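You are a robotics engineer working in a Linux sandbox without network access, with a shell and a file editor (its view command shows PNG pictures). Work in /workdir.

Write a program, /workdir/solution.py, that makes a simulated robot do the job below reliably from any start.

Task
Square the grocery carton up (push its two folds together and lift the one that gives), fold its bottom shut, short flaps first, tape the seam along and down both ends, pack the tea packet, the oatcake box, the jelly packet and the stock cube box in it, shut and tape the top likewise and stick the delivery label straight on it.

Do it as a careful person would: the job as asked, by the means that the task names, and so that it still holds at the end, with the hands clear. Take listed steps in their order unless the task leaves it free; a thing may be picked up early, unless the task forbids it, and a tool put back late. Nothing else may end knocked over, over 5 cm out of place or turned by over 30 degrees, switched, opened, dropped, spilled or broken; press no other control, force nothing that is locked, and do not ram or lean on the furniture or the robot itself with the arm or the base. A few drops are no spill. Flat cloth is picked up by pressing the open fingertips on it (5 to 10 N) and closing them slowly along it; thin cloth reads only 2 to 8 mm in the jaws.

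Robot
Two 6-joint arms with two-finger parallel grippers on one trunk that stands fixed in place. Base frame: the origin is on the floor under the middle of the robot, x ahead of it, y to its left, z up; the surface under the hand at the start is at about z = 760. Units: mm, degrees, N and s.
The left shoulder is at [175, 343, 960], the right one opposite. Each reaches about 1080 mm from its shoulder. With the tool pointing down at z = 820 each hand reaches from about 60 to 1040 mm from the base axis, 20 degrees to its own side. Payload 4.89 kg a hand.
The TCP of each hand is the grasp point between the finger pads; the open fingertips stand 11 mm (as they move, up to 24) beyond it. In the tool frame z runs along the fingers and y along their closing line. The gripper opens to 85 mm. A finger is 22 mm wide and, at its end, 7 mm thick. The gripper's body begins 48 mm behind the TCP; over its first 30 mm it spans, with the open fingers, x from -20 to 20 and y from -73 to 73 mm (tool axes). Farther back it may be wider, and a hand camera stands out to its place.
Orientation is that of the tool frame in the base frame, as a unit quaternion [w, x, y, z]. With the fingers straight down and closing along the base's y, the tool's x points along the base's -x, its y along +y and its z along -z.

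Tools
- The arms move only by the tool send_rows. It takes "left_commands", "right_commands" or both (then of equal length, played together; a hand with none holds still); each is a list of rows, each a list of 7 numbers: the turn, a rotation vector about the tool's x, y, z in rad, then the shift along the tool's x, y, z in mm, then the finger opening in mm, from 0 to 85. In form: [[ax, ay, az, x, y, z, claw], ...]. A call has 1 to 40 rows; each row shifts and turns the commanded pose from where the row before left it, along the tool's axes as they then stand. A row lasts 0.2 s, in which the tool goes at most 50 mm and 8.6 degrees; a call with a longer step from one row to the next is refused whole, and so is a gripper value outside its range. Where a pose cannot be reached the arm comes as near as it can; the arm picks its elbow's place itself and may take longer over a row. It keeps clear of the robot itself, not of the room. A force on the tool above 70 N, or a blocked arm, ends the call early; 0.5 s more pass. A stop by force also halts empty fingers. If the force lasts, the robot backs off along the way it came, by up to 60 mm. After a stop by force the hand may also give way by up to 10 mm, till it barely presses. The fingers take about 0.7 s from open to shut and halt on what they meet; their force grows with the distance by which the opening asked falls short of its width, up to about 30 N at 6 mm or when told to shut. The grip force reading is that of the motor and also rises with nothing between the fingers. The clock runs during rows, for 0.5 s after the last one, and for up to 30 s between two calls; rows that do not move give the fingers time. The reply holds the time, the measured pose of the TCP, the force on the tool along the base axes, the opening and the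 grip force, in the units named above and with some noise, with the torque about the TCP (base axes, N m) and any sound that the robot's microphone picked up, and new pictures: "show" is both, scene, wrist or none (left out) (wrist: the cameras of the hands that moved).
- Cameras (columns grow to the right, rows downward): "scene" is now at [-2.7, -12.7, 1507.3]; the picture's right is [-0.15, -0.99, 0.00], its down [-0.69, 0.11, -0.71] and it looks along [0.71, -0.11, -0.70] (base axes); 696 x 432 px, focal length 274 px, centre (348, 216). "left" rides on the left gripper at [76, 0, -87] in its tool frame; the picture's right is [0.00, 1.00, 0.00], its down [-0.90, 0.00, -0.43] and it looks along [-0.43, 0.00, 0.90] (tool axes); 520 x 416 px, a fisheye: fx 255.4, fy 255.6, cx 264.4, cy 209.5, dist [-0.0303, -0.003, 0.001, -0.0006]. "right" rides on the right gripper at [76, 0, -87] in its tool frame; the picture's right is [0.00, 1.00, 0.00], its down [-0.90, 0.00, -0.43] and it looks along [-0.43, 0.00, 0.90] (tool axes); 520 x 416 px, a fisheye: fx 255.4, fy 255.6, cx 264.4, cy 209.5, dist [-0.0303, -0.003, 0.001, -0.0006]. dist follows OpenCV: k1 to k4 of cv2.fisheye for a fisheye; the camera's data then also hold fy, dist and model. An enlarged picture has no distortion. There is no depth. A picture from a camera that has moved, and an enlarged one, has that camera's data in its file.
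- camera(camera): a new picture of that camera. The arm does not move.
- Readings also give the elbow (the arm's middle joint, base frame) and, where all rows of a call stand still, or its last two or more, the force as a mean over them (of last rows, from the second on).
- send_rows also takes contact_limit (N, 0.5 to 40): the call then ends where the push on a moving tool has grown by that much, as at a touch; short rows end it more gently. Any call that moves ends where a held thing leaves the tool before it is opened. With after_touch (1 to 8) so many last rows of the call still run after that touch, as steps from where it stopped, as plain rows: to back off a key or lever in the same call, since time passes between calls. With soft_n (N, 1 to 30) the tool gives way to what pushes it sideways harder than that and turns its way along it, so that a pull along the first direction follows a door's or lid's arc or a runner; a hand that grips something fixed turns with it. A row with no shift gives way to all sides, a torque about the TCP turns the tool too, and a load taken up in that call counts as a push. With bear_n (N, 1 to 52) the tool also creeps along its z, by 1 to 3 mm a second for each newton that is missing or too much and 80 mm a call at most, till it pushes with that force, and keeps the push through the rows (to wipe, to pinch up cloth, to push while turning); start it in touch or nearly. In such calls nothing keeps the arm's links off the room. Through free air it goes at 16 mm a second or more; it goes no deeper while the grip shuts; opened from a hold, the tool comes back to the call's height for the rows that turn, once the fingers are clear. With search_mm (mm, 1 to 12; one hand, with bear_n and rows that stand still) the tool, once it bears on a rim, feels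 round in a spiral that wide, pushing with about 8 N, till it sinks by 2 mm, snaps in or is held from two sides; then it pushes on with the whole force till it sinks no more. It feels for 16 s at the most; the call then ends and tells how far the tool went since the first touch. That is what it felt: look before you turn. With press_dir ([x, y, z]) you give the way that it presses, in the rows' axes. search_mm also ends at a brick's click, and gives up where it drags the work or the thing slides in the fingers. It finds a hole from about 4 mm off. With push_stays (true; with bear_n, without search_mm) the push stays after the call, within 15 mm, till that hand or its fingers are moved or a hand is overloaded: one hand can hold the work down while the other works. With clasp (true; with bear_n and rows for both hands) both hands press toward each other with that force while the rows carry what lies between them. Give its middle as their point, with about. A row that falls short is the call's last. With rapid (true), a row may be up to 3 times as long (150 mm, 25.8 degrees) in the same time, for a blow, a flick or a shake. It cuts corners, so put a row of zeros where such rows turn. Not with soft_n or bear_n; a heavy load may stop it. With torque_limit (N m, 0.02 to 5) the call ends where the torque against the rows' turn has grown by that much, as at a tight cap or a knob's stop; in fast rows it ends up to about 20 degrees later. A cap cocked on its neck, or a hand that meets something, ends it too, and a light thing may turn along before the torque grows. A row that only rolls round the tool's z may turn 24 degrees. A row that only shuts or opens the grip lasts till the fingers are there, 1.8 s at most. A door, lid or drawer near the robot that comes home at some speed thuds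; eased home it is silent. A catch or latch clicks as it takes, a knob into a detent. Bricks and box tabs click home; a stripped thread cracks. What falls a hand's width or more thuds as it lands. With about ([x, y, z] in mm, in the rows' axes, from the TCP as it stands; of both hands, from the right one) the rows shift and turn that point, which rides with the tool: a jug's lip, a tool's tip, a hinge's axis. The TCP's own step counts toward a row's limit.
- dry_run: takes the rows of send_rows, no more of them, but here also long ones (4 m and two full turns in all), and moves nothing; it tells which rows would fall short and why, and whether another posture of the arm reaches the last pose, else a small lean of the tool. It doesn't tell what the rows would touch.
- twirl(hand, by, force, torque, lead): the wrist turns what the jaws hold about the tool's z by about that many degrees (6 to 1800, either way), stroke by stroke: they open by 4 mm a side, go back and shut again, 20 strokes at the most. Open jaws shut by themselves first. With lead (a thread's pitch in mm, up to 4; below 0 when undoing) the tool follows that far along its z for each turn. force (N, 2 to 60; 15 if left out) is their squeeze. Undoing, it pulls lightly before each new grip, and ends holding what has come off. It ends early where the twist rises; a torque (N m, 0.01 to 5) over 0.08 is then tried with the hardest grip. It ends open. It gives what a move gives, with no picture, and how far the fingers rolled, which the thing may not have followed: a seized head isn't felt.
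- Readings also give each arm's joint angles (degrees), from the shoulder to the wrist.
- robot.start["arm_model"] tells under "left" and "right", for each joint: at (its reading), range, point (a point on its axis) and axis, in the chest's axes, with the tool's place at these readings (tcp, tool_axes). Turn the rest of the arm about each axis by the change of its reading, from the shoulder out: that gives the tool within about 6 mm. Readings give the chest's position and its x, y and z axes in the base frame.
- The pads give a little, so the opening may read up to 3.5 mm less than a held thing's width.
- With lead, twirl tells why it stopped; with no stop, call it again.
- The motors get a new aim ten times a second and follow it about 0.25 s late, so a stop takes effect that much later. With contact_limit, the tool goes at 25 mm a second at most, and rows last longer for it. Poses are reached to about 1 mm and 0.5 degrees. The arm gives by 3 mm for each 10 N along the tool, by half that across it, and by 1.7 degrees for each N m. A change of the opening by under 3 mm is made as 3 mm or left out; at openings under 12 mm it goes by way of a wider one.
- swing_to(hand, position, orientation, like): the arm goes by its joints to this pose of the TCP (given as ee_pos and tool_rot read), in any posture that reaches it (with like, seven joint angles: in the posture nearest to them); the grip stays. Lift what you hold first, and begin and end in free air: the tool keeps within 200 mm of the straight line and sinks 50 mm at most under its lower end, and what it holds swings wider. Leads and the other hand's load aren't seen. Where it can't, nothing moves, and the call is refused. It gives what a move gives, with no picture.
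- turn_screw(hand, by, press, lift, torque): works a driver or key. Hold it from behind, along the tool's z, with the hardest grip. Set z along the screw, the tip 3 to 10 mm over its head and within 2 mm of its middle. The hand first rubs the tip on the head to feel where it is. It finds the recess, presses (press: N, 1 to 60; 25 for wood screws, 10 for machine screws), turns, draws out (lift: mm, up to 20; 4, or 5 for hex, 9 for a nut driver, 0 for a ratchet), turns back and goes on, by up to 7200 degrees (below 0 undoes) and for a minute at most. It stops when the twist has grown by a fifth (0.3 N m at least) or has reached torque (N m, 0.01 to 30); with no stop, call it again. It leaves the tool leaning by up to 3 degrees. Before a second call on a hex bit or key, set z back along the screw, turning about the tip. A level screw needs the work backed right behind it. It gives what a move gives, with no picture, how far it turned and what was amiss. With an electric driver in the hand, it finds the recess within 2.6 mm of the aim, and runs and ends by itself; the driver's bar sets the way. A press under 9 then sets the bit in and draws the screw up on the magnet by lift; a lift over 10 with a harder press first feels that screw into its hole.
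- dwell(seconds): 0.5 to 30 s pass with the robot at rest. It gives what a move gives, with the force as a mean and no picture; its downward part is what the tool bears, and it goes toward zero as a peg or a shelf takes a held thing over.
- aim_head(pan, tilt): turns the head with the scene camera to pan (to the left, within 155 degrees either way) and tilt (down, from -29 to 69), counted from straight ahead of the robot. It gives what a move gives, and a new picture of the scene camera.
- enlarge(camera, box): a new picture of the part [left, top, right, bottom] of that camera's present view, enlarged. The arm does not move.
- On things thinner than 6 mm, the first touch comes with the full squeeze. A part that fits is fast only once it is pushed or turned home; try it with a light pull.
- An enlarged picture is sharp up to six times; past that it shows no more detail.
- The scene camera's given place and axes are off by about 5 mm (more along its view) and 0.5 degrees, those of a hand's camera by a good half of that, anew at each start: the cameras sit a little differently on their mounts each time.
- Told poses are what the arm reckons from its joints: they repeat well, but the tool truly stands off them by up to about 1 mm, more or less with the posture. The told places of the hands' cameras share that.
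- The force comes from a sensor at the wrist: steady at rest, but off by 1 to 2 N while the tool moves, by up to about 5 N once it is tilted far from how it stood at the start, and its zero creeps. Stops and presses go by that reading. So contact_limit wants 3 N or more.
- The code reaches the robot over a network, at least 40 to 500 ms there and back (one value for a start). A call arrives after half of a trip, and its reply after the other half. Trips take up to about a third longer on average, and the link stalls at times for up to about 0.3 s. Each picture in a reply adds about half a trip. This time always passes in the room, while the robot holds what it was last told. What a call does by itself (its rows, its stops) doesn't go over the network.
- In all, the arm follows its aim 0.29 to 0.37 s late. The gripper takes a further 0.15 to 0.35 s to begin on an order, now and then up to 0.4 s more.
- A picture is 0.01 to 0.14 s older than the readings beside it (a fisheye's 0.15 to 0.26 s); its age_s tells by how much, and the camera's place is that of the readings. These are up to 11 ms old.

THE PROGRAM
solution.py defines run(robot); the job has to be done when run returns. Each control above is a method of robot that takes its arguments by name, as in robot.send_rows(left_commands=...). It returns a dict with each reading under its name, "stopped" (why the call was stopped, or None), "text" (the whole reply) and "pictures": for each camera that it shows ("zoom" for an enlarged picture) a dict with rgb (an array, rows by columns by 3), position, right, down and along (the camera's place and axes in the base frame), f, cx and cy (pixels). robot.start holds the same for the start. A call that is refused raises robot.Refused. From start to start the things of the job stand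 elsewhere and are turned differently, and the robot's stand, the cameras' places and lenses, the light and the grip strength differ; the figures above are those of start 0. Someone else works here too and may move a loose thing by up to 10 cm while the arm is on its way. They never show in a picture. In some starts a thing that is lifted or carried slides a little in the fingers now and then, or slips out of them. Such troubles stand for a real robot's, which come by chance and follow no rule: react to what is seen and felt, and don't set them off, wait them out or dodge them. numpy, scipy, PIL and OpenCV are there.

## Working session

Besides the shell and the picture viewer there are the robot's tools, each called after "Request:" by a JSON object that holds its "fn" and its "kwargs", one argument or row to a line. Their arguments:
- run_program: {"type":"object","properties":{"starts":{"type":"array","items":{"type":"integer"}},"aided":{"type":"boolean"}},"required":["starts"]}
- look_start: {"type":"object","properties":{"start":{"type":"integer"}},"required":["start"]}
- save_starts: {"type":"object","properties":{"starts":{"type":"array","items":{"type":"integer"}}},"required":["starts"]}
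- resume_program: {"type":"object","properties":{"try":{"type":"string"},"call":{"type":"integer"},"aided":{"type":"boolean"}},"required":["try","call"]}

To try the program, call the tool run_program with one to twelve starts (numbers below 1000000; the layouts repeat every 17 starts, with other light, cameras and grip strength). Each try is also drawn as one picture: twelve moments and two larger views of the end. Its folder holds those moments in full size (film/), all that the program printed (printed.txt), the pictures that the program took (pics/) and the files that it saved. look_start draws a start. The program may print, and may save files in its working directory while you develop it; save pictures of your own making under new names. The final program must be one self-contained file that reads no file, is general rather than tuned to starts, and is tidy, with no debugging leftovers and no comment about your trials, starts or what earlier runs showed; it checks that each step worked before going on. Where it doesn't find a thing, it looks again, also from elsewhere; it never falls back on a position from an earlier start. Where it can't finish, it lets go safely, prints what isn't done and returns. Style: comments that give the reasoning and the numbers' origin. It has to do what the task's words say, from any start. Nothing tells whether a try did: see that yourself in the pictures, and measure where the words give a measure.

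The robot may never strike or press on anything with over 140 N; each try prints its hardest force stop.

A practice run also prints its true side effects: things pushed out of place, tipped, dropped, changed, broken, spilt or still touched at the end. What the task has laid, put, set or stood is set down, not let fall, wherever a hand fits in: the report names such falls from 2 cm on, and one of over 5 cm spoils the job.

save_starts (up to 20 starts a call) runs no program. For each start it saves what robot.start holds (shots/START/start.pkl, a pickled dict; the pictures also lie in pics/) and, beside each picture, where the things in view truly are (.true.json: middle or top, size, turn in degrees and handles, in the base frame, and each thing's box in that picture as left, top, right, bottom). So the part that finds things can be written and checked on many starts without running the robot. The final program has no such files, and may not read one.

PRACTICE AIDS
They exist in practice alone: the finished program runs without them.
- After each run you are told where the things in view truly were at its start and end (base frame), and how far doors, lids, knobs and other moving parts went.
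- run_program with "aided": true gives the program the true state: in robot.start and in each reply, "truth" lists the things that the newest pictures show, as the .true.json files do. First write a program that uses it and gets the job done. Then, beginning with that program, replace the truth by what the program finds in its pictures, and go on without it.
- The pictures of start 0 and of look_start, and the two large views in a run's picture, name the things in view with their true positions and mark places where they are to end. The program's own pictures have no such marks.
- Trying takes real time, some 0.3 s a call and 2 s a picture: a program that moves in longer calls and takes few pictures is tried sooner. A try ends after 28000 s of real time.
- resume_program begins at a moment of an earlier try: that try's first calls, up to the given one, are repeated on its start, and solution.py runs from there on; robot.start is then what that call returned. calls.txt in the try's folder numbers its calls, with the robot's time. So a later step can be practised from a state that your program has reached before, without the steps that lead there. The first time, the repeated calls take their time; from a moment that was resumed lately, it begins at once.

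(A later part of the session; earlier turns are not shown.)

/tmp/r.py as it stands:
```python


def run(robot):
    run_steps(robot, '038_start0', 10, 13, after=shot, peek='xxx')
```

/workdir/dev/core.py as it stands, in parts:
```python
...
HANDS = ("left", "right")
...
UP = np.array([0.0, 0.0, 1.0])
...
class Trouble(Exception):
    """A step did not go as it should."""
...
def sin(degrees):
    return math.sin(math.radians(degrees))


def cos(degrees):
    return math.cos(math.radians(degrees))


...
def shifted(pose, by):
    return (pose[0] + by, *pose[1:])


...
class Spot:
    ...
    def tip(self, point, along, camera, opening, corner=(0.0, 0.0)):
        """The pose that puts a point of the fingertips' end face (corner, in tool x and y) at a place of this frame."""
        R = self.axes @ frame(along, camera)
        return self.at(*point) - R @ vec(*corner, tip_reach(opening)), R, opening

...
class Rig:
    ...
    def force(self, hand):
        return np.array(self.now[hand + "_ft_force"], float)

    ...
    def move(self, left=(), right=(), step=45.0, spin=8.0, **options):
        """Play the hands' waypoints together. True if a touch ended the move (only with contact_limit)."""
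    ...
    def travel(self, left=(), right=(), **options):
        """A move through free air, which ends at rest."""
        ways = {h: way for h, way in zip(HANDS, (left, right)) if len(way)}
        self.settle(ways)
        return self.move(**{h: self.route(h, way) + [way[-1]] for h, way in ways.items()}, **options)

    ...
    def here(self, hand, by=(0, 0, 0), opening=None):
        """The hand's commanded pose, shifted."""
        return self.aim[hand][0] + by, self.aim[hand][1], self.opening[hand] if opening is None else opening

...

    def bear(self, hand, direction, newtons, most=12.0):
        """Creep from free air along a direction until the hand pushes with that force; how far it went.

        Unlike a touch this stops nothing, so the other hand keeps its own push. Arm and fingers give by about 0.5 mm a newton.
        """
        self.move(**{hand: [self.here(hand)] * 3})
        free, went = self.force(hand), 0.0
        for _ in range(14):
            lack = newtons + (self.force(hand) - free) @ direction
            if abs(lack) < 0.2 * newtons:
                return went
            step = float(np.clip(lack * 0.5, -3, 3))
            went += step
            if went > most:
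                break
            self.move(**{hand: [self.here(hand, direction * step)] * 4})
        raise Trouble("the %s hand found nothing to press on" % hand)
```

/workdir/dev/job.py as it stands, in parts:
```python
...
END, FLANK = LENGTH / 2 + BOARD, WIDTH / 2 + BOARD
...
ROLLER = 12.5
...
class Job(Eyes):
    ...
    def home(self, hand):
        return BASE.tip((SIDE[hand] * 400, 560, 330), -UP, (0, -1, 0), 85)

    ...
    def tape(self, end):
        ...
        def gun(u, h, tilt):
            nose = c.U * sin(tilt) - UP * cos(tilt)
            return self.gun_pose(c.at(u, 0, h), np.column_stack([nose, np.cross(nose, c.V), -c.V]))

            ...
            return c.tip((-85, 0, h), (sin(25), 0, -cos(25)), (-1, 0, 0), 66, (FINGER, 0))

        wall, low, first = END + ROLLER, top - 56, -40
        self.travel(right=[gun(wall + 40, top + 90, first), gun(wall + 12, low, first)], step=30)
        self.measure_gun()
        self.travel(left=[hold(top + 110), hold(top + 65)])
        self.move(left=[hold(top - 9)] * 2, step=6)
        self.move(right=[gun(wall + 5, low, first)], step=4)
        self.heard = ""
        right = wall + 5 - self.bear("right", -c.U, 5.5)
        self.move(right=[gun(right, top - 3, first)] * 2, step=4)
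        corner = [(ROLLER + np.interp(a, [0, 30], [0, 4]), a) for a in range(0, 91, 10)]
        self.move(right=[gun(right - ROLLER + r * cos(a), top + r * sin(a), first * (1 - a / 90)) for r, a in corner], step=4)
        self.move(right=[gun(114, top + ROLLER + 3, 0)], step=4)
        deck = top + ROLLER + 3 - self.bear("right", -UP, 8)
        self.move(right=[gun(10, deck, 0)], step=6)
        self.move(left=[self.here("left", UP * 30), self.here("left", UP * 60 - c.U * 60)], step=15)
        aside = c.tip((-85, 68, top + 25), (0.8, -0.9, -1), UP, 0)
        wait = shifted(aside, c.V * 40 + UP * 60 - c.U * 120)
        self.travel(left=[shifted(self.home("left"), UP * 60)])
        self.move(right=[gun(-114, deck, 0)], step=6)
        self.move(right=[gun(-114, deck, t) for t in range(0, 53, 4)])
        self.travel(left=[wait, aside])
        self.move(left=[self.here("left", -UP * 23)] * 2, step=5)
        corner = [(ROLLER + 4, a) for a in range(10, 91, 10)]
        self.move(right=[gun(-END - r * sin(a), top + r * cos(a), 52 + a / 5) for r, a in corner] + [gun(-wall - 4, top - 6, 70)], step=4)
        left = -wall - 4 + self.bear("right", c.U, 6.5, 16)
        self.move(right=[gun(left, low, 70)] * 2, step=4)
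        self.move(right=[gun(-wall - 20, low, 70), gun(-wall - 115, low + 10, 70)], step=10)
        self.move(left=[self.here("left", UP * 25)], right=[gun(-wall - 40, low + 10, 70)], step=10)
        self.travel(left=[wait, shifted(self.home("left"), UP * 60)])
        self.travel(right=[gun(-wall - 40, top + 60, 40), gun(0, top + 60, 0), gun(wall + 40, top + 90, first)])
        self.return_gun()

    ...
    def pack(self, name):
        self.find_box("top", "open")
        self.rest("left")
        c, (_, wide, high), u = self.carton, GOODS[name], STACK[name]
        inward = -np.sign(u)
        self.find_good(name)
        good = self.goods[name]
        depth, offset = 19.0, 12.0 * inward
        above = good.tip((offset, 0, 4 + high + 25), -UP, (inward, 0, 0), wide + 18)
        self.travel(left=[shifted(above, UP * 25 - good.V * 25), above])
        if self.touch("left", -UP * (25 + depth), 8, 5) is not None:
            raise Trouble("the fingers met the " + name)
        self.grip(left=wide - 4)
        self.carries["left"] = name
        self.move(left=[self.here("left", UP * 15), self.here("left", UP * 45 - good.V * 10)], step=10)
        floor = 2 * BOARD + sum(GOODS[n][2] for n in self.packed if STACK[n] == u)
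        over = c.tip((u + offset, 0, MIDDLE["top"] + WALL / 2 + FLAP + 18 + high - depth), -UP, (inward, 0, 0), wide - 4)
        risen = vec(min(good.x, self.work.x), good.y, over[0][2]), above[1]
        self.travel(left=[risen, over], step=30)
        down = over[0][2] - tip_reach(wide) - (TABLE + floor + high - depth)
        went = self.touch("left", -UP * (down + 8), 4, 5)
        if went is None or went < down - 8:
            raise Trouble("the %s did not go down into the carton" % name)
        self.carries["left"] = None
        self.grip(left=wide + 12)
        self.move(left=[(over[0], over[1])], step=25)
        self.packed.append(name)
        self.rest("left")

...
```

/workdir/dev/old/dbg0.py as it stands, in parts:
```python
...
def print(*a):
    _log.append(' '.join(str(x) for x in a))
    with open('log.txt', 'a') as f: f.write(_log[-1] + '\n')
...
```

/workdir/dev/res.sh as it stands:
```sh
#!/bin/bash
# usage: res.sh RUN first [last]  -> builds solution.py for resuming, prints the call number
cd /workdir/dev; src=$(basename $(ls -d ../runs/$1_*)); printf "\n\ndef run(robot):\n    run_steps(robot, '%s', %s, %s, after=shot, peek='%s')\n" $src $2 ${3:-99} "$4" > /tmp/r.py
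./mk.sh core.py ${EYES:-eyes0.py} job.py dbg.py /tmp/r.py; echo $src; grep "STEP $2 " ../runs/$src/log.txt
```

```bash
cd /workdir/dev; cat fake.py clear.py; grep -n "tape:\|bear" ../runs/038_start0/log.txt | cut -c1-200 | head -60
```

```text
import sys, pickle, json, glob, collections
src = ''.join(open('/workdir/dev/' + f).read() for f in ('core.py', 'eyes0.py', 'job.py', 'dbg.py')); exec(compile(src, 'sol', 'exec'))
open('/tmp/sol.py', 'w').write(src)
def seg(a, b, r, name): return [(a + (b - a) * t, r, name) for t in np.linspace(0, 1, max(2, int(np.linalg.norm(b - a) / 20)))]
def body(A, q, op):
    p, R, P, _ = A.forward(q); z = R[:, 2]; wc = p - 242 * z
    lat = unit(P[4] - P[3]); d5 = unit(wc - P[4])
    s = seg(P[2], P[3], 40, 'fore') + seg(P[3] - lat * 15, P[4], 42, 'w1') + seg(P[4] - d5 * 15, wc, 42, 'w2') + seg(wc - z * 15, p - 135 * z, 39, 'w3')
    s += seg(P[2] - lat * 10, P[2] + lat * 135, 60, 'elbow')
    th = 46 * (1 - op / 85); ey, ez = 30.6 + 31.5 * cos(th) + 3.8 * sin(th), -86 + 31.5 * sin(th) - 3.8 * cos(th)
    dy, dz = ey + 6.1 * cos(th) - 47.1 * sin(th), ez + 6.1 * sin(th) + 47.1 * cos(th)
    for sy in (-1, 1):
        for sx in (-1, 1):
            s += [(p + R @ vec(sx * 8, sy * ey, ez), 8, 'knuckle'), (p + R @ vec(sx * 8, sy * dy, dz), 8, 'knuckle'), (p + R @ vec(sx * 8, sy * (dy + ey) / 2, (dz + ez) / 2), 8, 'knuckle'), (p + R @ vec(sx * 12, sy * 35, -90), 8, 'palm')]
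        s += [(p + R @ vec(0, sy * (op / 2 + 5), -5), 8, 'finger')]
    for zz in (-98, -110): s += [(p + R @ vec(84, 0, zz), 14, 'cam'), (p + R @ vec(-42, 0, zz), 13, 'block')]
    return s, p, R
def arr(b): return np.array([x[0] for x in b]), np.array([x[1] for x in b], float)
def gap(a, b):
    (Pa, ra), (Pb, rb) = arr(a), arr(b)
    D = np.linalg.norm(Pa[:, None] - Pb[None], axis=2) - ra[:, None] - rb[None]
    i, j = np.unravel_index(D.argmin(), D.shape); return D[i, j], a[i][2] + '-' + b[j][2]
def boxgap(b, spot, size, h0=0):
    P, r = arr(b); L = (P - spot.at(0, 0, h0 + size[2] / 2)) @ spot.axes
    D = np.linalg.norm(np.maximum(np.abs(L) - np.array(size) / 2, 0), axis=1) - r; i = D.argmin(); return D[i], b[i][2]
def gunbody(o, RG):
    s = seg(o + RG @ vec(-285, 33, 0), o + RG @ vec(-165, 33, 0), 17, 'handle') + [(o + RG @ vec(0, 0, c), 13, 'roller') for c in (-14, 14)]
    return s + [(o + RG @ vec(-106 + 42 * cos(a), 60 + 42 * sin(a), c), 13, 'roll') for a in range(0, 360, 30) for c in (-14, 14)]
class Fake:
    class Refused(Exception): pass
    def __init__(s, n):
        s.start = pickle.load(open(f'/workdir/shots/{n}/start.pkl', 'rb')); s.A = {h: Arm(s.start, h) for h in HANDS}
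        s.q = {h: s.A[h].at.copy() for h in HANDS}; s.p = {h: s.A[h].forward(s.q[h])[:2] for h in HANDS}; s.op = dict(left=85, right=85); s.T = {}
        for f in glob.glob(f'/workdir/shots/{n}/pics/*.true.json'):
            for t in json.load(open(f))['things']: s.T[t['name']] = t
        t = s.T['tea packet']['centre']; s.dx = 70 * (t[0] > 680); s.dy = 70 * (t[1] > 290)
        s.T.setdefault('red tape gun', dict(centre=[758, -327], handles=[[664, -344]], yaw=-1))
        s.bad = collections.OrderedDict(); s.calls = s.rows = 0; s.start = {**s.start, **s.reply()}
    def reply(s, stopped=None):
        r = dict(t=0, stopped=stopped, text='', pictures=dict(left=None, right=None))
        for h in HANDS:
            x, y, z, w = Rotation.from_matrix(s.p[h][1]).as_quat(); q = s.q[h]
            r.update({h + '_ee_pos': s.p[h][0], h + '_tool_rot': [w, x, y, z], h + '_ft_force': [0, 0, 0], h + '_joint angles': [q[0], q[1], 0, *q[2:]]})
            r[h + '_width'] = s.op[h] or (22 if 'gun' in getattr(s, 'who', '') else 3.6)
        return r
    def camera(s, camera): return s.reply()
    def flag(s, kind, val, what=''):
        k = (s.step, s.who, kind)
        if k not in s.bad or val < s.bad[k][0]: s.bad[k] = (val, what)
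    def send_rows(s, left_commands=None, right_commands=None, contact_limit=None, **kw):
        s.who = caller(); C = {h: c for h, c in zip(HANDS, (left_commands, right_commands)) if c}; n = len(next(iter(C.values()))); s.calls += 1
        stop = None
        if contact_limit and contact_limit <= 7:
            d = np.linalg.norm(next(iter(C.values()))[0][3:6])
            if n < 40: n -= int(4 / d + 0.5); stop = 'touch'
        for i in range(n):
            s.rows += 1
            for h, c in C.items():
                r = c[i]; p, R = s.p[h]
                assert np.linalg.norm(r[3:6]) <= 50 and np.linalg.norm(r[:3]) <= math.radians(8.6)
                s.p[h] = p + R @ np.array(r[3:6]), R @ Rotation.from_rotvec(r[:3]).as_matrix(); s.op[h] = r[6]
                q = s.A[h].follow(s.p[h], s.q[h])
                if q is None: s.flag(h + ' UNREACHABLE', -1, fmt(s.p[h][0])); continue
                if np.abs(q - s.q[h]).max() > 25: s.flag(h + ' jump', -np.abs(q - s.q[h]).max(), fmt(q))
                s.q[h] = q; m = np.minimum(q - s.A[h].range[:, 0], s.A[h].range[:, 1] - q)
                if q[2] < 28: s.flag(h + ' elbow', q[2])
                m[2] = 99
                if m.min() < 3: s.flag(h + ' limit', m.min(), fmt(q))
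                if min(abs(q[4]), 180 - abs(q[4])) < 20: s.flag(h + ' singular', abs(q[4]))
            if i % 2 and i < n - 1: continue
            g = s.job; B = {}
            for h in HANDS: B[h], p, R = body(s.A[h], s.q[h], s.op[h])
            if g.carries['right'] == 'tape gun':
                B['right'] = B['right'] + gunbody(p + R @ g.gun_in_hand[0], R @ g.gun_in_hand[1])
            d, w = gap(B['left'], B['right'])
            if d < 25: s.flag('arms', d, w)
            lab = s.T['delivery label']
            obs = dict(table=(Spot(950 + s.dx, -300 + s.dy, 0), (1400, 800, 40), -40), leaflet=(Spot(1015 + s.dx, -90 + s.dy, 0), (420, 200, 100), 0), leaflet2=(Spot(1040 + s.dx, -90 + s.dy, 0), (420, 200, 265), 0),
                       goods=(Spot(760 + s.dx, 247 + s.dy, 0), (125, 300, 44), 0), feeder=(Spot(lab['centre'][0] + 14, lab['centre'][1], 0), (124, 146, 76), 0))
            t = s.T['red tape gun']
            if g.carries['right'] != 'tape gun': G = Spot(*t['handles'][0][:2], t['yaw']).moved(u=33, v=236); obs['gun'] = (G.moved(u=-63, v=-106), (100, 70, 58), 0); obs['gun2'] = (G.moved(u=-63, v=-106), (70, 100, 58), 0); obs['handle'] = (Spot(*t['handles'][0][:2], t['yaw']), (24, 130, 46), 0)
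            if hasattr(g, 'carton') and not s.step.startswith(('look', 'open', 'square', 'stand', 'turn', 'set')):
                rim = MIDDLE['bottom' if 'bottom' in s.step else 'top'] + 50.5
                obs['carton'] = (g.carton, (247, 177, rim), 0)
                if s.step.startswith('pack'):
                    del obs['carton']
                    for k in (-1, 1): obs['end%d' % k] = (g.carton.moved(u=k * 122), (3.5, 177, rim + 86), 0); obs['flank%d' % k] = (g.carton.moved(v=k * 87), (247, 3.5, rim + 86), 0)
            for h in C:
                b = [x for x in B[h] if x[2] not in ('finger', 'roller')]
                for name, o in obs.items():
                    d, w = boxgap(b, *o)
                    if d < 12: s.flag(h + ' ' + name, d, w)
        return s.reply(stop)
class Kin(Job):
    def true_goods(s):
        for n in GOODS: t = s.robot.T[n]; s.goods[n] = Spot(*t['centre'][:2], wrap(t['yaw'] + 90))
    def true_tube(s):
        if not hasattr(s, 'carton'): i = s.robot.T['grocery carton inside']; s.carton = Spot(*i['top'][:2], i['yaw'] + 90).moved(v=44.3); s.skew = 2
    def true_box(s): pass
    def bear(s, hand, d, n, most=0): s.move(**{hand: [s.here(hand, d * 7)]}); return 7.0
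    def true_gun(s): t = s.robot.T['red tape gun']; s.gun = Spot(*t['handles'][0][:2], t['yaw']).moved(u=33, v=236)
    def true_gun_in_hand(s): pass
if __name__ == '__main__':
    allbad = collections.OrderedDict(); only = [a for a in sys.argv[1:] if not a.isdigit()]
    for n in [int(a) for a in sys.argv[1:] if a.isdigit()]:
        r = Fake(n); g = Kin(r); r.job = g
        for name, step in g.steps():
            r.step = name
            try: step()
            except Trouble as e: print(n, name, 'TROUBLE', e, r.who); g.carries = dict.fromkeys(HANDS); g.carton = g.work
        print(n, 'calls', r.calls, 'rows', r.rows, 'work', g.work)
        for k, v in r.bad.items():
            k = (k[1], k[2]); e = allbad.setdefault(k, [v[0], v[1], set()]); e[2].add(n)
            if v[0] < e[0]: e[:2] = v
    for k, e in allbad.items(): print('%-42s %-18s %6.0f %s %s' % (*k, e[0], e[1], sorted(e[2])))
import pickle, numpy as np, math
exec(open('/workdir/dev/old/core0.py').read())
np.set_printoptions(precision=0, suppress=True, linewidth=200)
S0 = pickle.load(open('/workdir/shots/0/start.pkl', 'rb'))
AR = {h: Arm(S0, h) for h in HANDS}
def sd(a): return math.sin(math.radians(a))
def cd(a): return math.cos(math.radians(a))
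def seg(a, b, r, name): return [(a + (b - a) * t, r, name) for t in np.linspace(0, 1, max(2, int(np.linalg.norm(b - a) / 15)))]
def body(h, q):
    p, R, P, A = AR[h].forward(q); z = R[:, 2]; wc = p - 242 * z
    lat = unit(P[4] - P[3]); d5 = unit(wc - P[4])
    s = seg(P[2], P[3], 42, 'fore') + seg(P[3] - lat * 15, P[4], 44, 'w1') + seg(P[4] - d5 * 15, wc, 44, 'w2') + seg(wc - z * 15, p - 125 * z, 42, 'w3')
    s += seg(P[2] - lat * 10, P[2] + lat * 135, 60, 'elbow') + seg(P[1], P[2] + lat * 130, 55, 'upper')
    s += seg(p + R @ vec(0, -55, -50), p + R @ vec(0, 55, -50), 22, 'knuckle') + seg(p + R @ vec(0, 0, 10), p + R @ vec(0, 0, -100), 20, 'finger')
    s += [(p + R @ vec(82, 0, -104), 24, 'cam'), (p + R @ vec(-40, 0, -104), 24, 'block')]
    return s
def gunbody(o, RG):
    return seg(o + RG @ vec(-290, 33, 0), o + RG @ vec(-165, 33, 0), 19, 'handle') + [(o + RG @ vec(-106, 60, 0), 60, 'roll'), (o, 28, 'roller')]
def gap(a, b):
    Pa = np.array([x[0] for x in a]); Pb = np.array([x[0] for x in b])
    D = np.linalg.norm(Pa[:, None] - Pb[None], axis=2) - np.array([x[1] for x in a])[:, None] - np.array([x[1] for x in b])[None]
    i, j = np.unravel_index(D.argmin(), D.shape); return '%4.0f %s-%s' % (D[i, j], a[i][2], b[j][2])
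def ik(h, p, R, q0=None):
    A = AR[h]; q = A.at.copy() if q0 is None else q0
    p0, R0 = A.forward(q)[:2]; rv = Rotation.from_matrix(R0.T @ R).as_rotvec()
    for t in np.linspace(0, 1, 12)[1:]:
        q = A.inverse(p0 + (p - p0) * t, R0 @ Rotation.from_rotvec(rv * t).as_matrix(), q)
        if q is None: return None
    return q
def gun_gap(b, o, RG):
    """spheres against the gun as a slab |c|<29 with outline of discs"""
    discs = [(-106, 60, 56), (0, 0, 14), (-11, 22, 10)] + [(a, 33, 19) for a in range(-280, -150, 15)] + [(a, -a * 0.25, 22) for a in range(-150, -10, 15)]
    best = (1e9, '')
    for p, r, n in b:
        l = RG.T @ (p - o); dc = max(0, abs(l[2]) - 29)
        dp = max(0, min(math.hypot(l[0] - a, l[1] - bb) - rr for a, bb, rr in discs))
        best = min(best, (math.hypot(dc, dp) - r, n))
    return '%4.0f %s' % best
def hand_points(p, R, op):
    """finer outline of the gripper: points with small radii"""
    s = []
    k = np.interp(op, [0, 85], [62, 75]); zk = np.interp(op, [0, 85], [-62, -38])
    for sy in (-1, 1):
        for sx in (-1, 1):
            for x, y, z in ((11, op / 2 + 7, tip_reach(op)), (11, op / 2 + 13, -15), (14, k, zk), (20, k, zk - 10), (20, 40, -95)):
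                s.append((p + R @ vec(sx * x, sy * y, z), 0, 'finger'))
        for z in (-86, -123): s.append((p + R @ vec(-55, sy * 20, z), 0, 'block')); s.append((p + R @ vec(98, sy * 15, z), 0, 'cam'))
    return s
5:95 t274 rest:367<tape:658 |l 560,400,1101 F0.2,-0.7,0.1 w85
8:98 t283 take_gun:630<tape:659 |r 711,-416,841 F-0.7,-1.0,0.8 w44
9:99 t285 take_gun:632<tape:659 |r 712,-414,795 F-0.4,-1.0,1.0 w44
11:101 t289 take_gun:641<tape:659 |r 712,-415,826 F-0.4,-0.8,-3.5 w22
12:102 t292 take_gun:642<tape:659 |r 712,-414,1096 F0.0,-0.7,-3.0 w22
13:103 t299 tape:669 |r 838,-296,1014 e0.0,1.5,-0.6 F-1.6,-1.4,-1.7 w22
14:104 t0 measure_gun:327<tape:670 camera bbf=44 bw=91 fbf=52 in [697.0, -39.0, 941.0] y-60.0 rbf=88 rtf=0 rw=89
16:105 t303 tape:671 |l 656,33,1032 e0.5,0.4,-1.7 F0.9,-0.1,1.8 w66
17:106 t307 tape:672 |l 658,32,967 e2.4,0.2,7.7 F0.5,-1.2,20.0 w68
18:107 t308 tape:673 |l 658,32,967 e2.2,0.1,7.7 F0.7,-0.2,20.4 w68 |r 834,-289,1014 F-1.4,-1.3,-2.2 w22
19:108 t310 bear:273<tape:675 |l 658,32,967 e2.2,0.1,7.7 F1.0,-0.7,20.3 w68 |r 834,-289,1014 F-1.2,-1.4,-1.9 w22
20:109 t311 bear:283<tape:675 |l 658,32,967 e2.2,0.1,7.7 F0.3,-0.4,20.3 w68 |r 833,-287,1014 F-1.2,-1.0,-1.6 w22
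21:110 t313 bear:283<tape:675 |l 658,32,967 e2.2,0.1,7.7 F0.9,-0.3,20.6 w68 |r 831,-286,1014 F0.0,-3.9,-2.2 w22
22:111 t314 bear:283<tape:675 |l 658,32,967 e2.2,0.1,7.7 F0.6,-0.3,20.5 w68 |r 831,-285,1014 F0.2,-4.9,-2.2 w22
23:112 t316 bear:283<tape:675 |l 658,32,967 e2.2,0.1,7.7 F0.9,-0.1,20.0 w68 |r 831,-285,1014 e1.2,-1.5,0.3 F0.8,-5.7,-1.4 w22
24:113 t319 tape:676 |l 658,32,967 e2.1,0.2,7.7 F0.4,0.9,20.3 w68 |r 830,-284,1066 F0.6,-5.2,-2.2 w22 heard: rip, rip
25:114 t328 tape:678 |l 658,32,967 e2.2,0.1,7.7 F1.0,-0.3,20.0 w68 |r 775,-190,1147 F-1.2,-1.7,-2.3 w22
26:115 t329 tape:678 |l 658,32,967 e2.1,0.1,7.7 F0.7,-0.5,20.0 w68 |r 767,-175,1150 F-1.3,-1.5,-2.4 w22
27:116 t330 tape:679 |l 658,32,967 e2.2,0.1,7.7 F0.5,-0.3,20.1 w68 |r 763,-169,1149 F-1.5,-1.9,-2.2 w22
28:117 t332 bear:273<tape:680 |l 658,32,967 e2.1,0.1,7.7 F0.9,-0.3,20.3 w68 |r 763,-169,1149 F-1.5,-1.7,-2.0 w22
29:118 t333 bear:283<tape:680 |l 658,32,967 e2.1,0.1,7.7 F0.9,-0.3,20.3 w68 |r 763,-169,1146 e-1.8,0.8,-0.8 F-1.4,-1.6,-0.7 w22
30:119 t335 bear:283<tape:680 |l 658,32,967 e2.1,0.1,7.7 F1.0,-0.4,20.2 w68 |r 763,-170,1146 e-1.4,0.3,2.0 F-1.2,-2.5,6.5 w22 heard: rip
31:120 t339 tape:681 |l 658,32,967 e2.1,0.1,7.7 F1.4,-0.8,20.0 w68 |r 711,-79,1146 e-1.9,0.5,2.3 F-0.8,-2.4,6.4 w22 heard: rip, rip, rip
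32:121 t341 tape:682 |l 651,44,994 e25.4,-40.7,-25.0 F0.8,0.0,1.8 w66 stopped in row 4 (left hand): the held thing left the tool
33:122 t342 tape:682 |l 626,84,1019 F1.1,0.0,1.8 w66
34:123 t345 tape:685 |l 559,400,1161 F0.1,-0.2,0.4 w85
35:124 t350 tape:686 |r 650,26,1146 e-0.3,-1.2,1.8 F-0.9,-2.5,7.8 w22 heard: rip, rip, rip
36:125 t354 tape:687 |r 570,164,1098 F-1.9,-2.7,2.5 w22
37:126 t358 tape:688 |l 721,87,988 e1.7,0.5,-0.5 F0.3,1.9,2.7 w0
38:127 t359 tape:689 |l 721,87,972 e2.2,1.2,6.1 F-1.5,1.2,17.4 w0
39:128 t366 tape:691 |l 722,88,972 e2.6,1.4,6.1 F-0.8,1.3,17.5 w0 |r 538,220,1036 F-0.9,-1.9,-3.1 w22
40:129 t367 bear:273<tape:692 |l 722,88,972 e2.6,1.4,6.1 F-0.2,1.2,17.7 w0 |r 538,219,1036 F-1.2,-2.0,-3.0 w22
41:130 t369 bear:283<tape:692 |l 722,88,972 e2.6,1.4,6.1 F-0.6,1.5,17.8 w0 |r 540,217,1036 F-1.6,-1.8,-3.3 w22
42:131 t370 bear:283<tape:692 |l 722,88,972 e2.6,1.4,6.1 F-1.3,1.5,17.6 w0 |r 542,214,1036 e-0.4,-1.9,-0.5 F-1.6,-1.8,-3.3 w22
43:132 t372 bear:283<tape:692 |l 722,88,972 e2.6,1.4,6.1 F-0.9,1.6,17.5 w0 |r 542,212,1036 e-1.5,-0.7,-1.3 F-3.0,1.1,-3.0 w22
44:133 t373 bear:283<tape:692 |l 722,88,972 e2.6,1.4,6.1 F-0.2,1.1,17.5 w0 |r 542,211,1036 e-2.2,-0.2,-1.1 F-3.1,2.6,-2.6 w22 heard: rip
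45:134 t375 bear:283<tape:692 |l 722,87,972 e2.8,1.3,6.0 F0.9,0.6,17.4 w0 |r 544,210,1036 F-3.9,1.9,-3.5 w22
46:135 t376 bear:283<tape:692 |l 722,87,972 e2.8,1.3,6.0 F0.6,0.9,17.4 w0 |r 544,210,1036 e-1.6,-0.1,-1.1 F-3.9,1.9,-3.8 w22
47:136 t378 bear:283<tape:692 |l 722,87,972 e2.8,1.3,6.0 F1.1,0.4,17.2 w0 |r 543,210,1036 e-2.4,0.5,-0.8 F-4.3,3.3,-3.1 w22
48:137 t381 tape:693 |l 722,87,972 e2.9,1.1,6.0 F1.4,0.0,17.1 w0 |r 544,208,986 e-1.8,-1.1,-0.5 F-3.1,0.7,-2.7 w22
49:138 t384 tape:694 |l 722,87,972 e3.0,1.1,6.0 F1.2,-0.3,16.6 w0 |r 482,315,996 e-1.5,-1.5,-1.0 F-1.2,-2.0,-3.2 w22 heard: snap
50:139 t386 tape:695 |l 721,87,991 e2.0,0.6,0.2 F0.1,1.9,2.9 w0 |r 520,250,996 F-1.6,-2.0,-3.6 w22
51:140 t390 tape:696 |l 561,401,1160 F0.1,-0.3,0.0 w85
52:141 t396 tape:697 |r 854,-320,1159 e2.1,1.1,-1.1 F-1.3,-1.3,-1.7 w22
53:142 t402 return_gun:646<tape:698 |r 714,-416,1097 F-0.4,-0.9,-3.1 w22
56:144 t405 return_gun:648<tape:698 |r 713,-414,814 F-0.4,-1.2,-3.1 w22
59:147 t412 return_gun:653<tape:698 |r 713,-414,1045 F-0.7,-0.5,0.5 w45
```

```bash
cd /workdir/dev; python3 - <<'E'
s=open('core.py').read()
i=s.index("    def bear(self")
s=s[:i]+'''    def tare(self, hand):
        """Note what the force sensor reads in free air: its zero shifts as the tool tilts."""
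        self.move(**{hand: [self.here(hand)] * 3})
        self.zero[hand] = self.force(hand)

    def push(self, hand, direction):
        return float((self.zero[hand] - self.force(hand)) @ direction)

    def bear(self, hand, direction, newtons, most=12.0):
        """Creep along a direction until the hand pushes with that force; how far it went.

        Unlike a touch this stops nothing, so the other hand keeps its own push. Arm and fingers give by about 0.5 mm a newton.
        """
        went = 0.0
        for _ in range(14):
            lack = newtons - self.push(hand, direction)
            if abs(lack) < 0.12 * newtons:
                return went
            step = float(np.clip(lack * 0.5, -3, max(3, 0.3 * newtons)))
            went += step
            if went > most:
                break
            self.move(**{hand: [self.here(hand, direction * step)] * 4})
        raise Trouble("the %s hand found nothing to press on" % hand)

    def stroke(self, hand, by, direction, newtons, stage):
        """Slide or roll along a surface, and mend the push after every stage; how far it crept."""
        count, crept = math.ceil(np.linalg.norm(by) / stage), 0.0
        for _ in range(count):
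            self.move(**{hand: [self.here(hand, by / count)] * 3}, step=4)
            crept += self.bear(hand, direction, newtons, 8)
        return crept
'''
s=s.replace('''        self.heard = ""

    def pose''','''        self.zero = {h: np.zeros(3) for h in HANDS}
        self.heard = ""

    def pose''')
open('core.py','w').write(s)
s=open('job.py').read()
a=s.index("        self.heard = \"\"\n        right = wall"); b=s.index("        self.move(right=[gun(-wall - 20, low, 70)")
s=s[:a]+'''        self.heard = ""
        self.tare("right")
        right = wall + 5 - self.bear("right", -c.U, 6.5)
        right -= self.stroke("right", UP * (top - 3 - low), -c.U, 6.5, 20)
        corner = [(ROLLER + np.interp(a, [0, 30], [0, 4]), a) for a in range(0, 91, 10)]
        self.move(right=[gun(right - ROLLER + r * cos(a), top + r * sin(a), first * (1 - a / 90)) for r, a in corner], step=4)
        self.move(right=[gun(114, top + ROLLER + 3, 0)], step=4)
        self.tare("right")
        deck = top + ROLLER + 3 - self.bear("right", -UP, 8)
        deck -= self.stroke("right", -c.U * 104, -UP, 8, 60)
        self.move(left=[self.here("left", UP * 30), self.here("left", UP * 60 - c.U * 60)], step=15)
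        aside = c.tip((-80, 58, top + 25), (0.8, -0.9, -1), UP, 0)
        wait = shifted(aside, c.V * 40 + UP * 60 - c.U * 120)
        self.travel(left=[shifted(self.home("left"), UP * 60)])
        deck -= self.stroke("right", -c.U * 124, -UP, 8, 70)
        self.move(right=[gun(-114, deck, t) for t in range(0, 53, 4)])
        self.travel(left=[wait, aside])
        self.tare("left")
        self.bear("left", -UP, 26, 40)
        corner = [(ROLLER + 4, a) for a in range(10, 91, 10)]
        self.move(right=[gun(-END - r * sin(a), top + r * cos(a), 52 + a / 5) for r, a in corner] + [gun(-wall - 4, top - 6, 70)], step=4)
        self.tare("right")
        self.bear("right", c.U, 7, 16)
        self.stroke("right", -UP * (top - 6 - low), c.U, 7, 14)
'''+s[b:]
s=s.replace("depth, offset = 19.0, 12.0 * inward","depth, offset = min(19.0, high - 12.0), 12.0 * inward")
open('job.py','w').write(s)
s=open('fake.py').read()
s=s.replace("    def bear(s, hand, d, n, most=0): s.move(**{hand: [s.here(hand, d * 7)]}); return 7.0",
"    def bear(s, hand, d, n, most=0):\n        k = 0.0 if most == 8 else 20.0 if n > 20 else 7.0\n        s.move(**{hand: [s.here(hand, d * k)]}); return k")
open('fake.py','w').write(s)
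E
python3 fake.py 0 7 10 2>&1 | grep -i "tape\|calls\|error"
```

```text
0 calls 306 rows 3697 work (696.2, -38.1, 28.0 deg)
7 calls 299 rows 3615 work (743.9, -54.2, 28.0 deg)
10 calls 306 rows 3707 work (688.5, -8.8, 28.0 deg)
take_gun:657<tape:675                      right table             8 roll [0, 7, 10]
tape:717<<module>:111                      arms                   21 knuckle-handle [10]
```

```bash
cd /workdir/dev; ./res.sh 039 14 14 xxx
```

```text
039_start0
==== STEP 14 tape the top from call 283 real 40359
```

Request:
{"fn": "resume_program", "kwargs": {
  "try": "039_start0",
  "call": 283,
  "aided": true
}}

```text
start 0: the program ran to its end; ended at 1025 s after 89 calls; force stops 0; side effects: none; picture: runs/040_start0/film.png
truly, at the start (base frame, mm): tea packet middle [640.0, 247.0, 784.0], turned -88.0 degrees; grocery carton inside top [706.0, 19.0, 848.0], turned -96.0 degrees; oatcake box middle [719.0, 247.0, 784.0], turned -92.0 degrees; jelly packet middle [798.0, 246.0, 778.0], turned -89.0 degrees; stock cube box middle [877.0, 245.0, 777.0], turned -93.0 degrees; delivery label middle [674.0, -557.0, 835.0], turned -94.0 degrees; grocery carton right bottom flap middle [641.0, -180.0, 765.0], turned to -0.0 degrees (shut 90.0, open 0.0); grocery carton back bottom flap middle [640.0, -145.0, 772.0], turned to 0.0 degrees (shut 90.0, open 0.0); grocery carton back wall middle [734.0, -154.0, 772.0], turned to 178.0 degrees (shut 90.0, open 0.0); red tape gun middle [758.0, -397.0, 789.0], turned -1.0 degrees; grocery carton back top flap middle [827.0, -163.0, 772.0], turned to 0.0 degrees (shut 90.0, open 0.0); label feeder middle [700.0, -559.0, 797.0], turned -94.0 degrees; grocery carton front bottom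 flap middle [657.0, 24.0, 762.0], turned to 0.0 degrees (shut 90.0, open 0.0); grocery carton left bottom flap middle [664.0, 59.0, 769.0], turned to 0.0 degrees (shut 90.0, open 0.0); grocery carton left wall middle [754.0, 50.0, 769.0], turned to 2.0 degrees (shut 90.0, open 0.0)
truly, at the end (base frame, mm): grocery carton middle [774.0, 1.0, 812.0], turned -63.0 degrees; delivery label middle [674.0, -557.0, 835.0], turned -94.0 degrees; label feeder middle [700.0, -559.0, 797.0], turned -94.0 degrees; red tape gun middle [765.0, -397.0, 789.0], turned -1.0 degrees; grocery carton right top flap middle [733.0, -110.0, 859.0], turned to 90.0 degrees (shut 90.0, open 0.0); grocery tray middle [751.0, 249.0, 766.0], turned -91.0 degrees; grocery carton back top flap middle [659.0, -62.0, 863.0], turned to 90.2 degrees (shut 90.0, open 0.0); grocery carton right wall middle [753.0, -148.0, 812.0], turned to 88.9 degrees (shut 90.0, open 0.0); grocery carton back wall middle [621.0, -81.0, 812.0], turned to 91.1 degrees (shut 90.0, open 0.0); grocery carton left wall middle [641.0, 68.0, 812.0], turned to 88.9 degrees (shut 90.0, open 0.0)
truly, parts that move: grocery carton right bottom flap turns from 90 (shut) to 0 (open) degrees: -0 at the start, -0 to 89.8 on the way, 89.7 at the end; grocery carton back bottom flap turns from 90 (shut) to 0 (open) degrees: 0 at the start, 0 to 90.1 on the way, 90 at the end; grocery carton back wall turns from 90 (shut) to 0 (open) degrees: 178 at the start, 91.1 to 178 on the way, 91.1 at the end; grocery carton back top flap turns from 90 (shut) to 0 (open) degrees: 0 at the start, 0 to 90.3 on the way, 90.2 at the end; grocery carton front bottom flap turns from 90 (shut) to 0 (open) degrees: 0 at the start, 0 to 90 on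 the way, 90 at the end; grocery carton left bottom flap turns from 90 (shut) to 0 (open) degrees: 0 at the start, 0 to 89.8 on the way, 89.7 at the end; grocery carton left wall turns from 90 (shut) to 0 (open) degrees: 2 at the start, 2 to 88.9 on the way, 88.9 at the end; grocery carton right top flap turns from 90 (shut) to 0 (open) degrees: 0 at the start, 0 to 95.1 on the way, 90 at the end
```

```bash
cd /workdir; grep "tape:\|bear\|stroke\|tare" runs/040_start0/log.txt | sed 's/ e[-0-9.,]* / /g' | cut -c1-150 | tail -62; tail -8 runs/040_start0/log.txt | cut -c1-200; ls runs/040_start0/pics
```

```text
298 t860 tape:688 |l 659,33,883 F0.5,0.5,19.0 w68
299 t861 tape:689 |l 659,33,883 F1.1,0.7,18.9 w68 |r 825,-300,936 F-1.1,-1.6,-2.0 w22
300 t862 tare:271<tape:691 |l 659,33,883 F0.9,0.3,18.8 w68 |r 825,-301,936 F-1.3,-1.5,-2.1 w22
301 t863 bear:291<tape:692 |l 659,33,883 F0.7,0.1,19.0 w68 |r 824,-298,936 F-1.3,-1.4,-2.2 w22
302 t865 bear:291<tape:692 |l 659,33,883 F0.3,0.6,18.9 w68 |r 822,-296,936 F0.0,-2.7,-2.2 w22
303 t866 bear:291<tape:692 |l 659,33,883 F0.4,0.4,19.1 w68 |r 821,-294,936 F0.8,-5.9,-1.2 w22 heard: rip
304 t868 bear:291<tape:692 |l 659,33,883 F0.6,0.4,18.9 w68 |r 821,-294,936 F0.8,-5.6,-1.1 w22
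305 t869 bear:291<tape:692 |l 659,33,883 F0.3,0.3,19.2 w68 |r 821,-293,936 F1.4,-6.6,-1.5 w22
306 t871 stroke:298<tape:693 |l 659,33,883 F0.4,0.6,19.7 w68 |r 821,-293,953 F1.2,-5.8,-2.7 w22 heard: snap, rip
307 t872 bear:291<stroke:299 |l 659,33,883 F0.1,0.5,19.1 w68 |r 820,-293,954 F1.4,-6.7,-1.8 w22
308 t874 stroke:298<tape:693 |l 659,33,883 F0.7,0.5,18.8 w68 |r 820,-292,970 F1.4,-6.0,-2.6 w22 heard: rip
309 t876 bear:291<stroke:299 |l 659,33,883 F0.8,0.6,19.0 w68 |r 820,-292,970 F1.5,-5.9,-2.3 w22
310 t877 bear:291<stroke:299 |l 659,33,883 F0.6,0.7,18.9 w68 |r 820,-291,971 F1.5,-7.3,-1.6 w22
311 t879 stroke:298<tape:693 |l 659,33,883 F0.5,0.7,19.0 w68 |r 820,-291,989 F1.6,-6.6,-2.6 w22 heard: rip
312 t888 tape:695 |l 659,33,883 F0.5,0.2,19.0 w68 |r 770,-193,1071 F-1.3,-1.7,-2.4 w22 heard: rip
313 t890 tape:695 |l 659,33,883 F0.9,-0.2,19.2 w68 |r 759,-174,1075 F-1.0,-1.4,-2.4 w22
314 t891 tape:696 |l 659,33,883 F0.4,-0.2,18.9 w68 |r 758,-172,1073 F-1.2,-1.7,-2.4 w22
315 t892 tare:271<tape:697 |l 659,33,883 F0.7,0.4,19.1 w68 |r 758,-171,1074 F-0.9,-1.7,-2.3 w22
316 t893 bear:291<tape:698 |l 659,33,883 F0.9,0.2,19.1 w68 |r 758,-172,1071 F-1.2,-1.5,-2.3 w22
317 t895 bear:291<tape:698 |l 659,33,883 F0.4,0.2,18.9 w68 |r 758,-172,1069 F-0.1,-2.2,4.6 w22
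318 t896 bear:291<tape:698 |l 659,33,883 F1.0,0.6,18.7 w68 |r 758,-172,1069 F-0.3,-2.2,4.5 w22
319 t898 bear:291<tape:698 |l 659,33,883 F1.2,0.0,18.4 w68 |r 758,-172,1069 F-0.3,-1.7,6.6 w22
320 t901 stroke:298<tape:699 |l 659,33,883 F1.0,0.0,18.8 w68 |r 734,-126,1069 F-0.8,-2.1,4.6 w22 heard: rip
321 t903 bear:291<stroke:299 |l 659,33,883 F0.9,0.4,18.9 w68 |r 734,-126,1069 F-0.7,-2.1,4.4 w22
322 t904 bear:291<stroke:299 |l 659,33,883 F0.9,0.5,18.9 w68 |r 734,-127,1069 F-0.3,-2.0,6.8 w22
323 t906 bear:291<stroke:299 |l 659,33,883 F0.8,0.4,18.8 w68 |r 734,-127,1069 F-0.5,-2.1,6.9 w22
324 t907 bear:291<stroke:299 |l 659,33,883 F0.8,0.4,18.5 w68 |r 734,-126,1069 F-0.4,-2.0,4.9 w22
325 t911 stroke:298<tape:699 |l 659,33,883 F1.0,0.4,18.8 w68 |r 710,-80,1069 F-0.5,-2.5,5.2 w22 heard: rip, rip
326 t912 tape:700 |l 653,44,911 F1.0,0.2,1.8 w66 stopped in row 4 (left hand): the held thing left the tool
327 t914 tape:700 |l 632,86,934 F1.2,0.4,1.8 w66
328 t917 tape:703 |l 559,399,1162 F0.1,-0.4,0.4 w85
329 t921 stroke:298<tape:704 |r 682,-24,1070 F-1.1,-2.0,-2.7 w22
330 t923 bear:291<stroke:299 |r 682,-24,1069 F-0.7,-2.3,4.3 w22 heard: snap, rip
331 t924 bear:291<stroke:299 |r 682,-25,1069 F-0.6,-2.4,6.6 w22
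332 t928 stroke:298<tape:704 |r 653,30,1069 F-1.1,-2.1,4.6 w22 heard: rip, rip, rip
333 t930 bear:291<stroke:299 |r 653,31,1069 F-1.4,-2.7,6.6 w22
334 t933 tape:705 |r 576,176,1017 F-1.4,-2.3,3.6 w22
335 t937 tape:706 |l 719,75,905 F0.4,1.9,2.2 w0
336 t939 tare:271<tape:707 |l 719,75,905 F0.7,1.6,2.4 w0
337 t940 bear:291<tape:708 |l 719,75,898 F0.8,1.6,3.0 w0
338 t942 bear:291<tape:708 |l 719,75,889 F0.9,1.5,2.6 w0
339 t943 bear:291<tape:708 |l 719,75,888 F-2.3,1.9,16.7 w0
340 t944 bear:291<tape:708 |l 719,75,887 F-5.1,2.2,28.4 w0
341 t951 tape:710 |l 719,75,887 F-5.3,1.9,29.0 w0 |r 547,233,957 F-1.1,-2.0,-3.9 w22
342 t952 tare:271<tape:711 |l 719,75,887 F-4.9,2.1,29.1 w0 |r 547,233,957 F-1.1,-1.9,-4.0 w22
343 t954 bear:291<tape:712 |l 719,75,887 F-5.1,1.9,29.1 w0 |r 548,231,957 F-1.0,-1.8,-4.0 w22
344 t955 bear:291<tape:712 |l 719,75,887 F-4.5,1.9,29.1 w0 |r 548,229,957 F-2.4,1.7,-3.6 w22
345 t957 bear:291<tape:712 |l 719,75,887 F-4.9,1.8,28.6 w0 |r 549,228,958 F-3.8,2.9,-3.4 w22 heard: rip
346 t958 bear:291<tape:712 |l 719,75,887 F-5.1,1.7,28.7 w0 |r 549,228,958 F-3.8,3.0,-3.2 w22
347 t960 bear:291<tape:712 |l 719,75,887 F-4.5,1.6,28.9 w0 |r 549,227,958 F-4.5,4.1,-3.2 w22
348 t962 stroke:298<tape:713 |l 719,75,887 F-4.2,1.5,28.9 w0 |r 549,227,946 F-4.3,3.6,-3.1 w22 heard: rip
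349 t963 stroke:298<tape:713 |l 719,75,887 F-4.4,1.6,28.8 w0 |r 549,227,933 F-4.4,3.2,-2.7 w22
350 t965 bear:291<stroke:299 |l 719,75,887 F-4.3,1.2,28.7 w0 |r 549,227,933 F-4.6,4.2,-2.9 w22
351 t967 stroke:298<tape:713 |l 720,75,887 F-4.1,1.4,28.7 w0 |r 549,227,920 F-4.6,3.5,-2.9 w22 heard: rip
352 t968 stroke:298<tape:713 |l 720,75,887 F-3.9,1.6,28.5 w0 |r 548,226,908 F-3.8,4.1,-3.3 w22 heard: snap, rip
353 t972 tape:714 |l 720,75,887 F-4.2,1.2,28.9 w0 |r 495,332,918 F-0.7,-2.0,-4.0 w22 heard: snap
354 t974 tape:715 |l 720,75,901 F0.7,1.7,2.2 w0 |r 531,265,918 F-1.4,-1.6,-4.0 w22
355 t978 tape:716 |l 558,399,1161 F0.2,-1.0,0.3 w85
356 t984 tape:717 |r 842,-332,1083 F-1.3,-0.7,-2.3 w22
357 t990 return_gun:662<tape:718 |r 710,-414,1096 F-0.2,-1.0,-3.5 w22
359 t993 return_gun:664<tape:718 |r 708,-413,815 F-0.2,-0.9,-3.3 w22
362 t1000 return_gun:669<tape:718 |r 709,-413,1045 F-0.3,-0.8,0.0 w45
366 t0 ends:868 camera btf=90 bw=91 ftf=90 ltf=90 lw=89 rtf=90 rw=89
367 t1011 ends:868 |l 603,141,994 F0.6,0.1,0.9 w85
368 t1015 rest:383<ends:866 |l 561,400,1101 F0.1,-0.1,-0.1 w85
369 t1020 ends:868 |r 791,-221,933 F0.0,-0.1,0.8 w85
370 t0 ends:868 camera btf=90 bw=91 ftf=90 ltf=90 lw=89 rtf=90 rw=89
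371 t1021 ends:868 |r 791,-221,994 F0.0,0.0,0.7 w85
372 t1025 rest:383<ends:869 |r 560,-400,1102 F0.8,0.0,-0.3 w85
==== STEP 15 stick the label on from call 372 real 41125
336_zoom.json
336_zoom.png
339_left.json
339_left.png
342_right.json
342_right.png
350_right.json
350_right.png
415_right.json
415_right.png
420_zoom.json
420_zoom.png
423_left.json
423_left.png
427_right.json
427_right.png
```

```bash
cd /workdir/runs/040_start0/pics; python3 - <<'E'
import cv2,numpy as np
a=cv2.imread('423_left.png'); b=cv2.imread('427_right.png'); z=cv2.imread('420_zoom.png')
print(a.shape,z.shape)
a=cv2.resize(a[40:330,110:420],None,fx=2,fy=2,interpolation=cv2.INTER_CUBIC); b=cv2.resize(b[40:330,110:420],None,fx=2,fy=2,interpolation=cv2.INTER_CUBIC)
top=np.hstack([a,b]); z=cv2.resize(z,(int(z.shape[1]*500/z.shape[0]),500)); 
bot=np.zeros((500,top.shape[1],3),np.uint8); bot[:,:z.shape[1]]=z
cv2.imwrite('/tmp/m.png',np.vstack([top,bot]))
E
```

```text
(416, 520, 3) (432, 696, 3)
```

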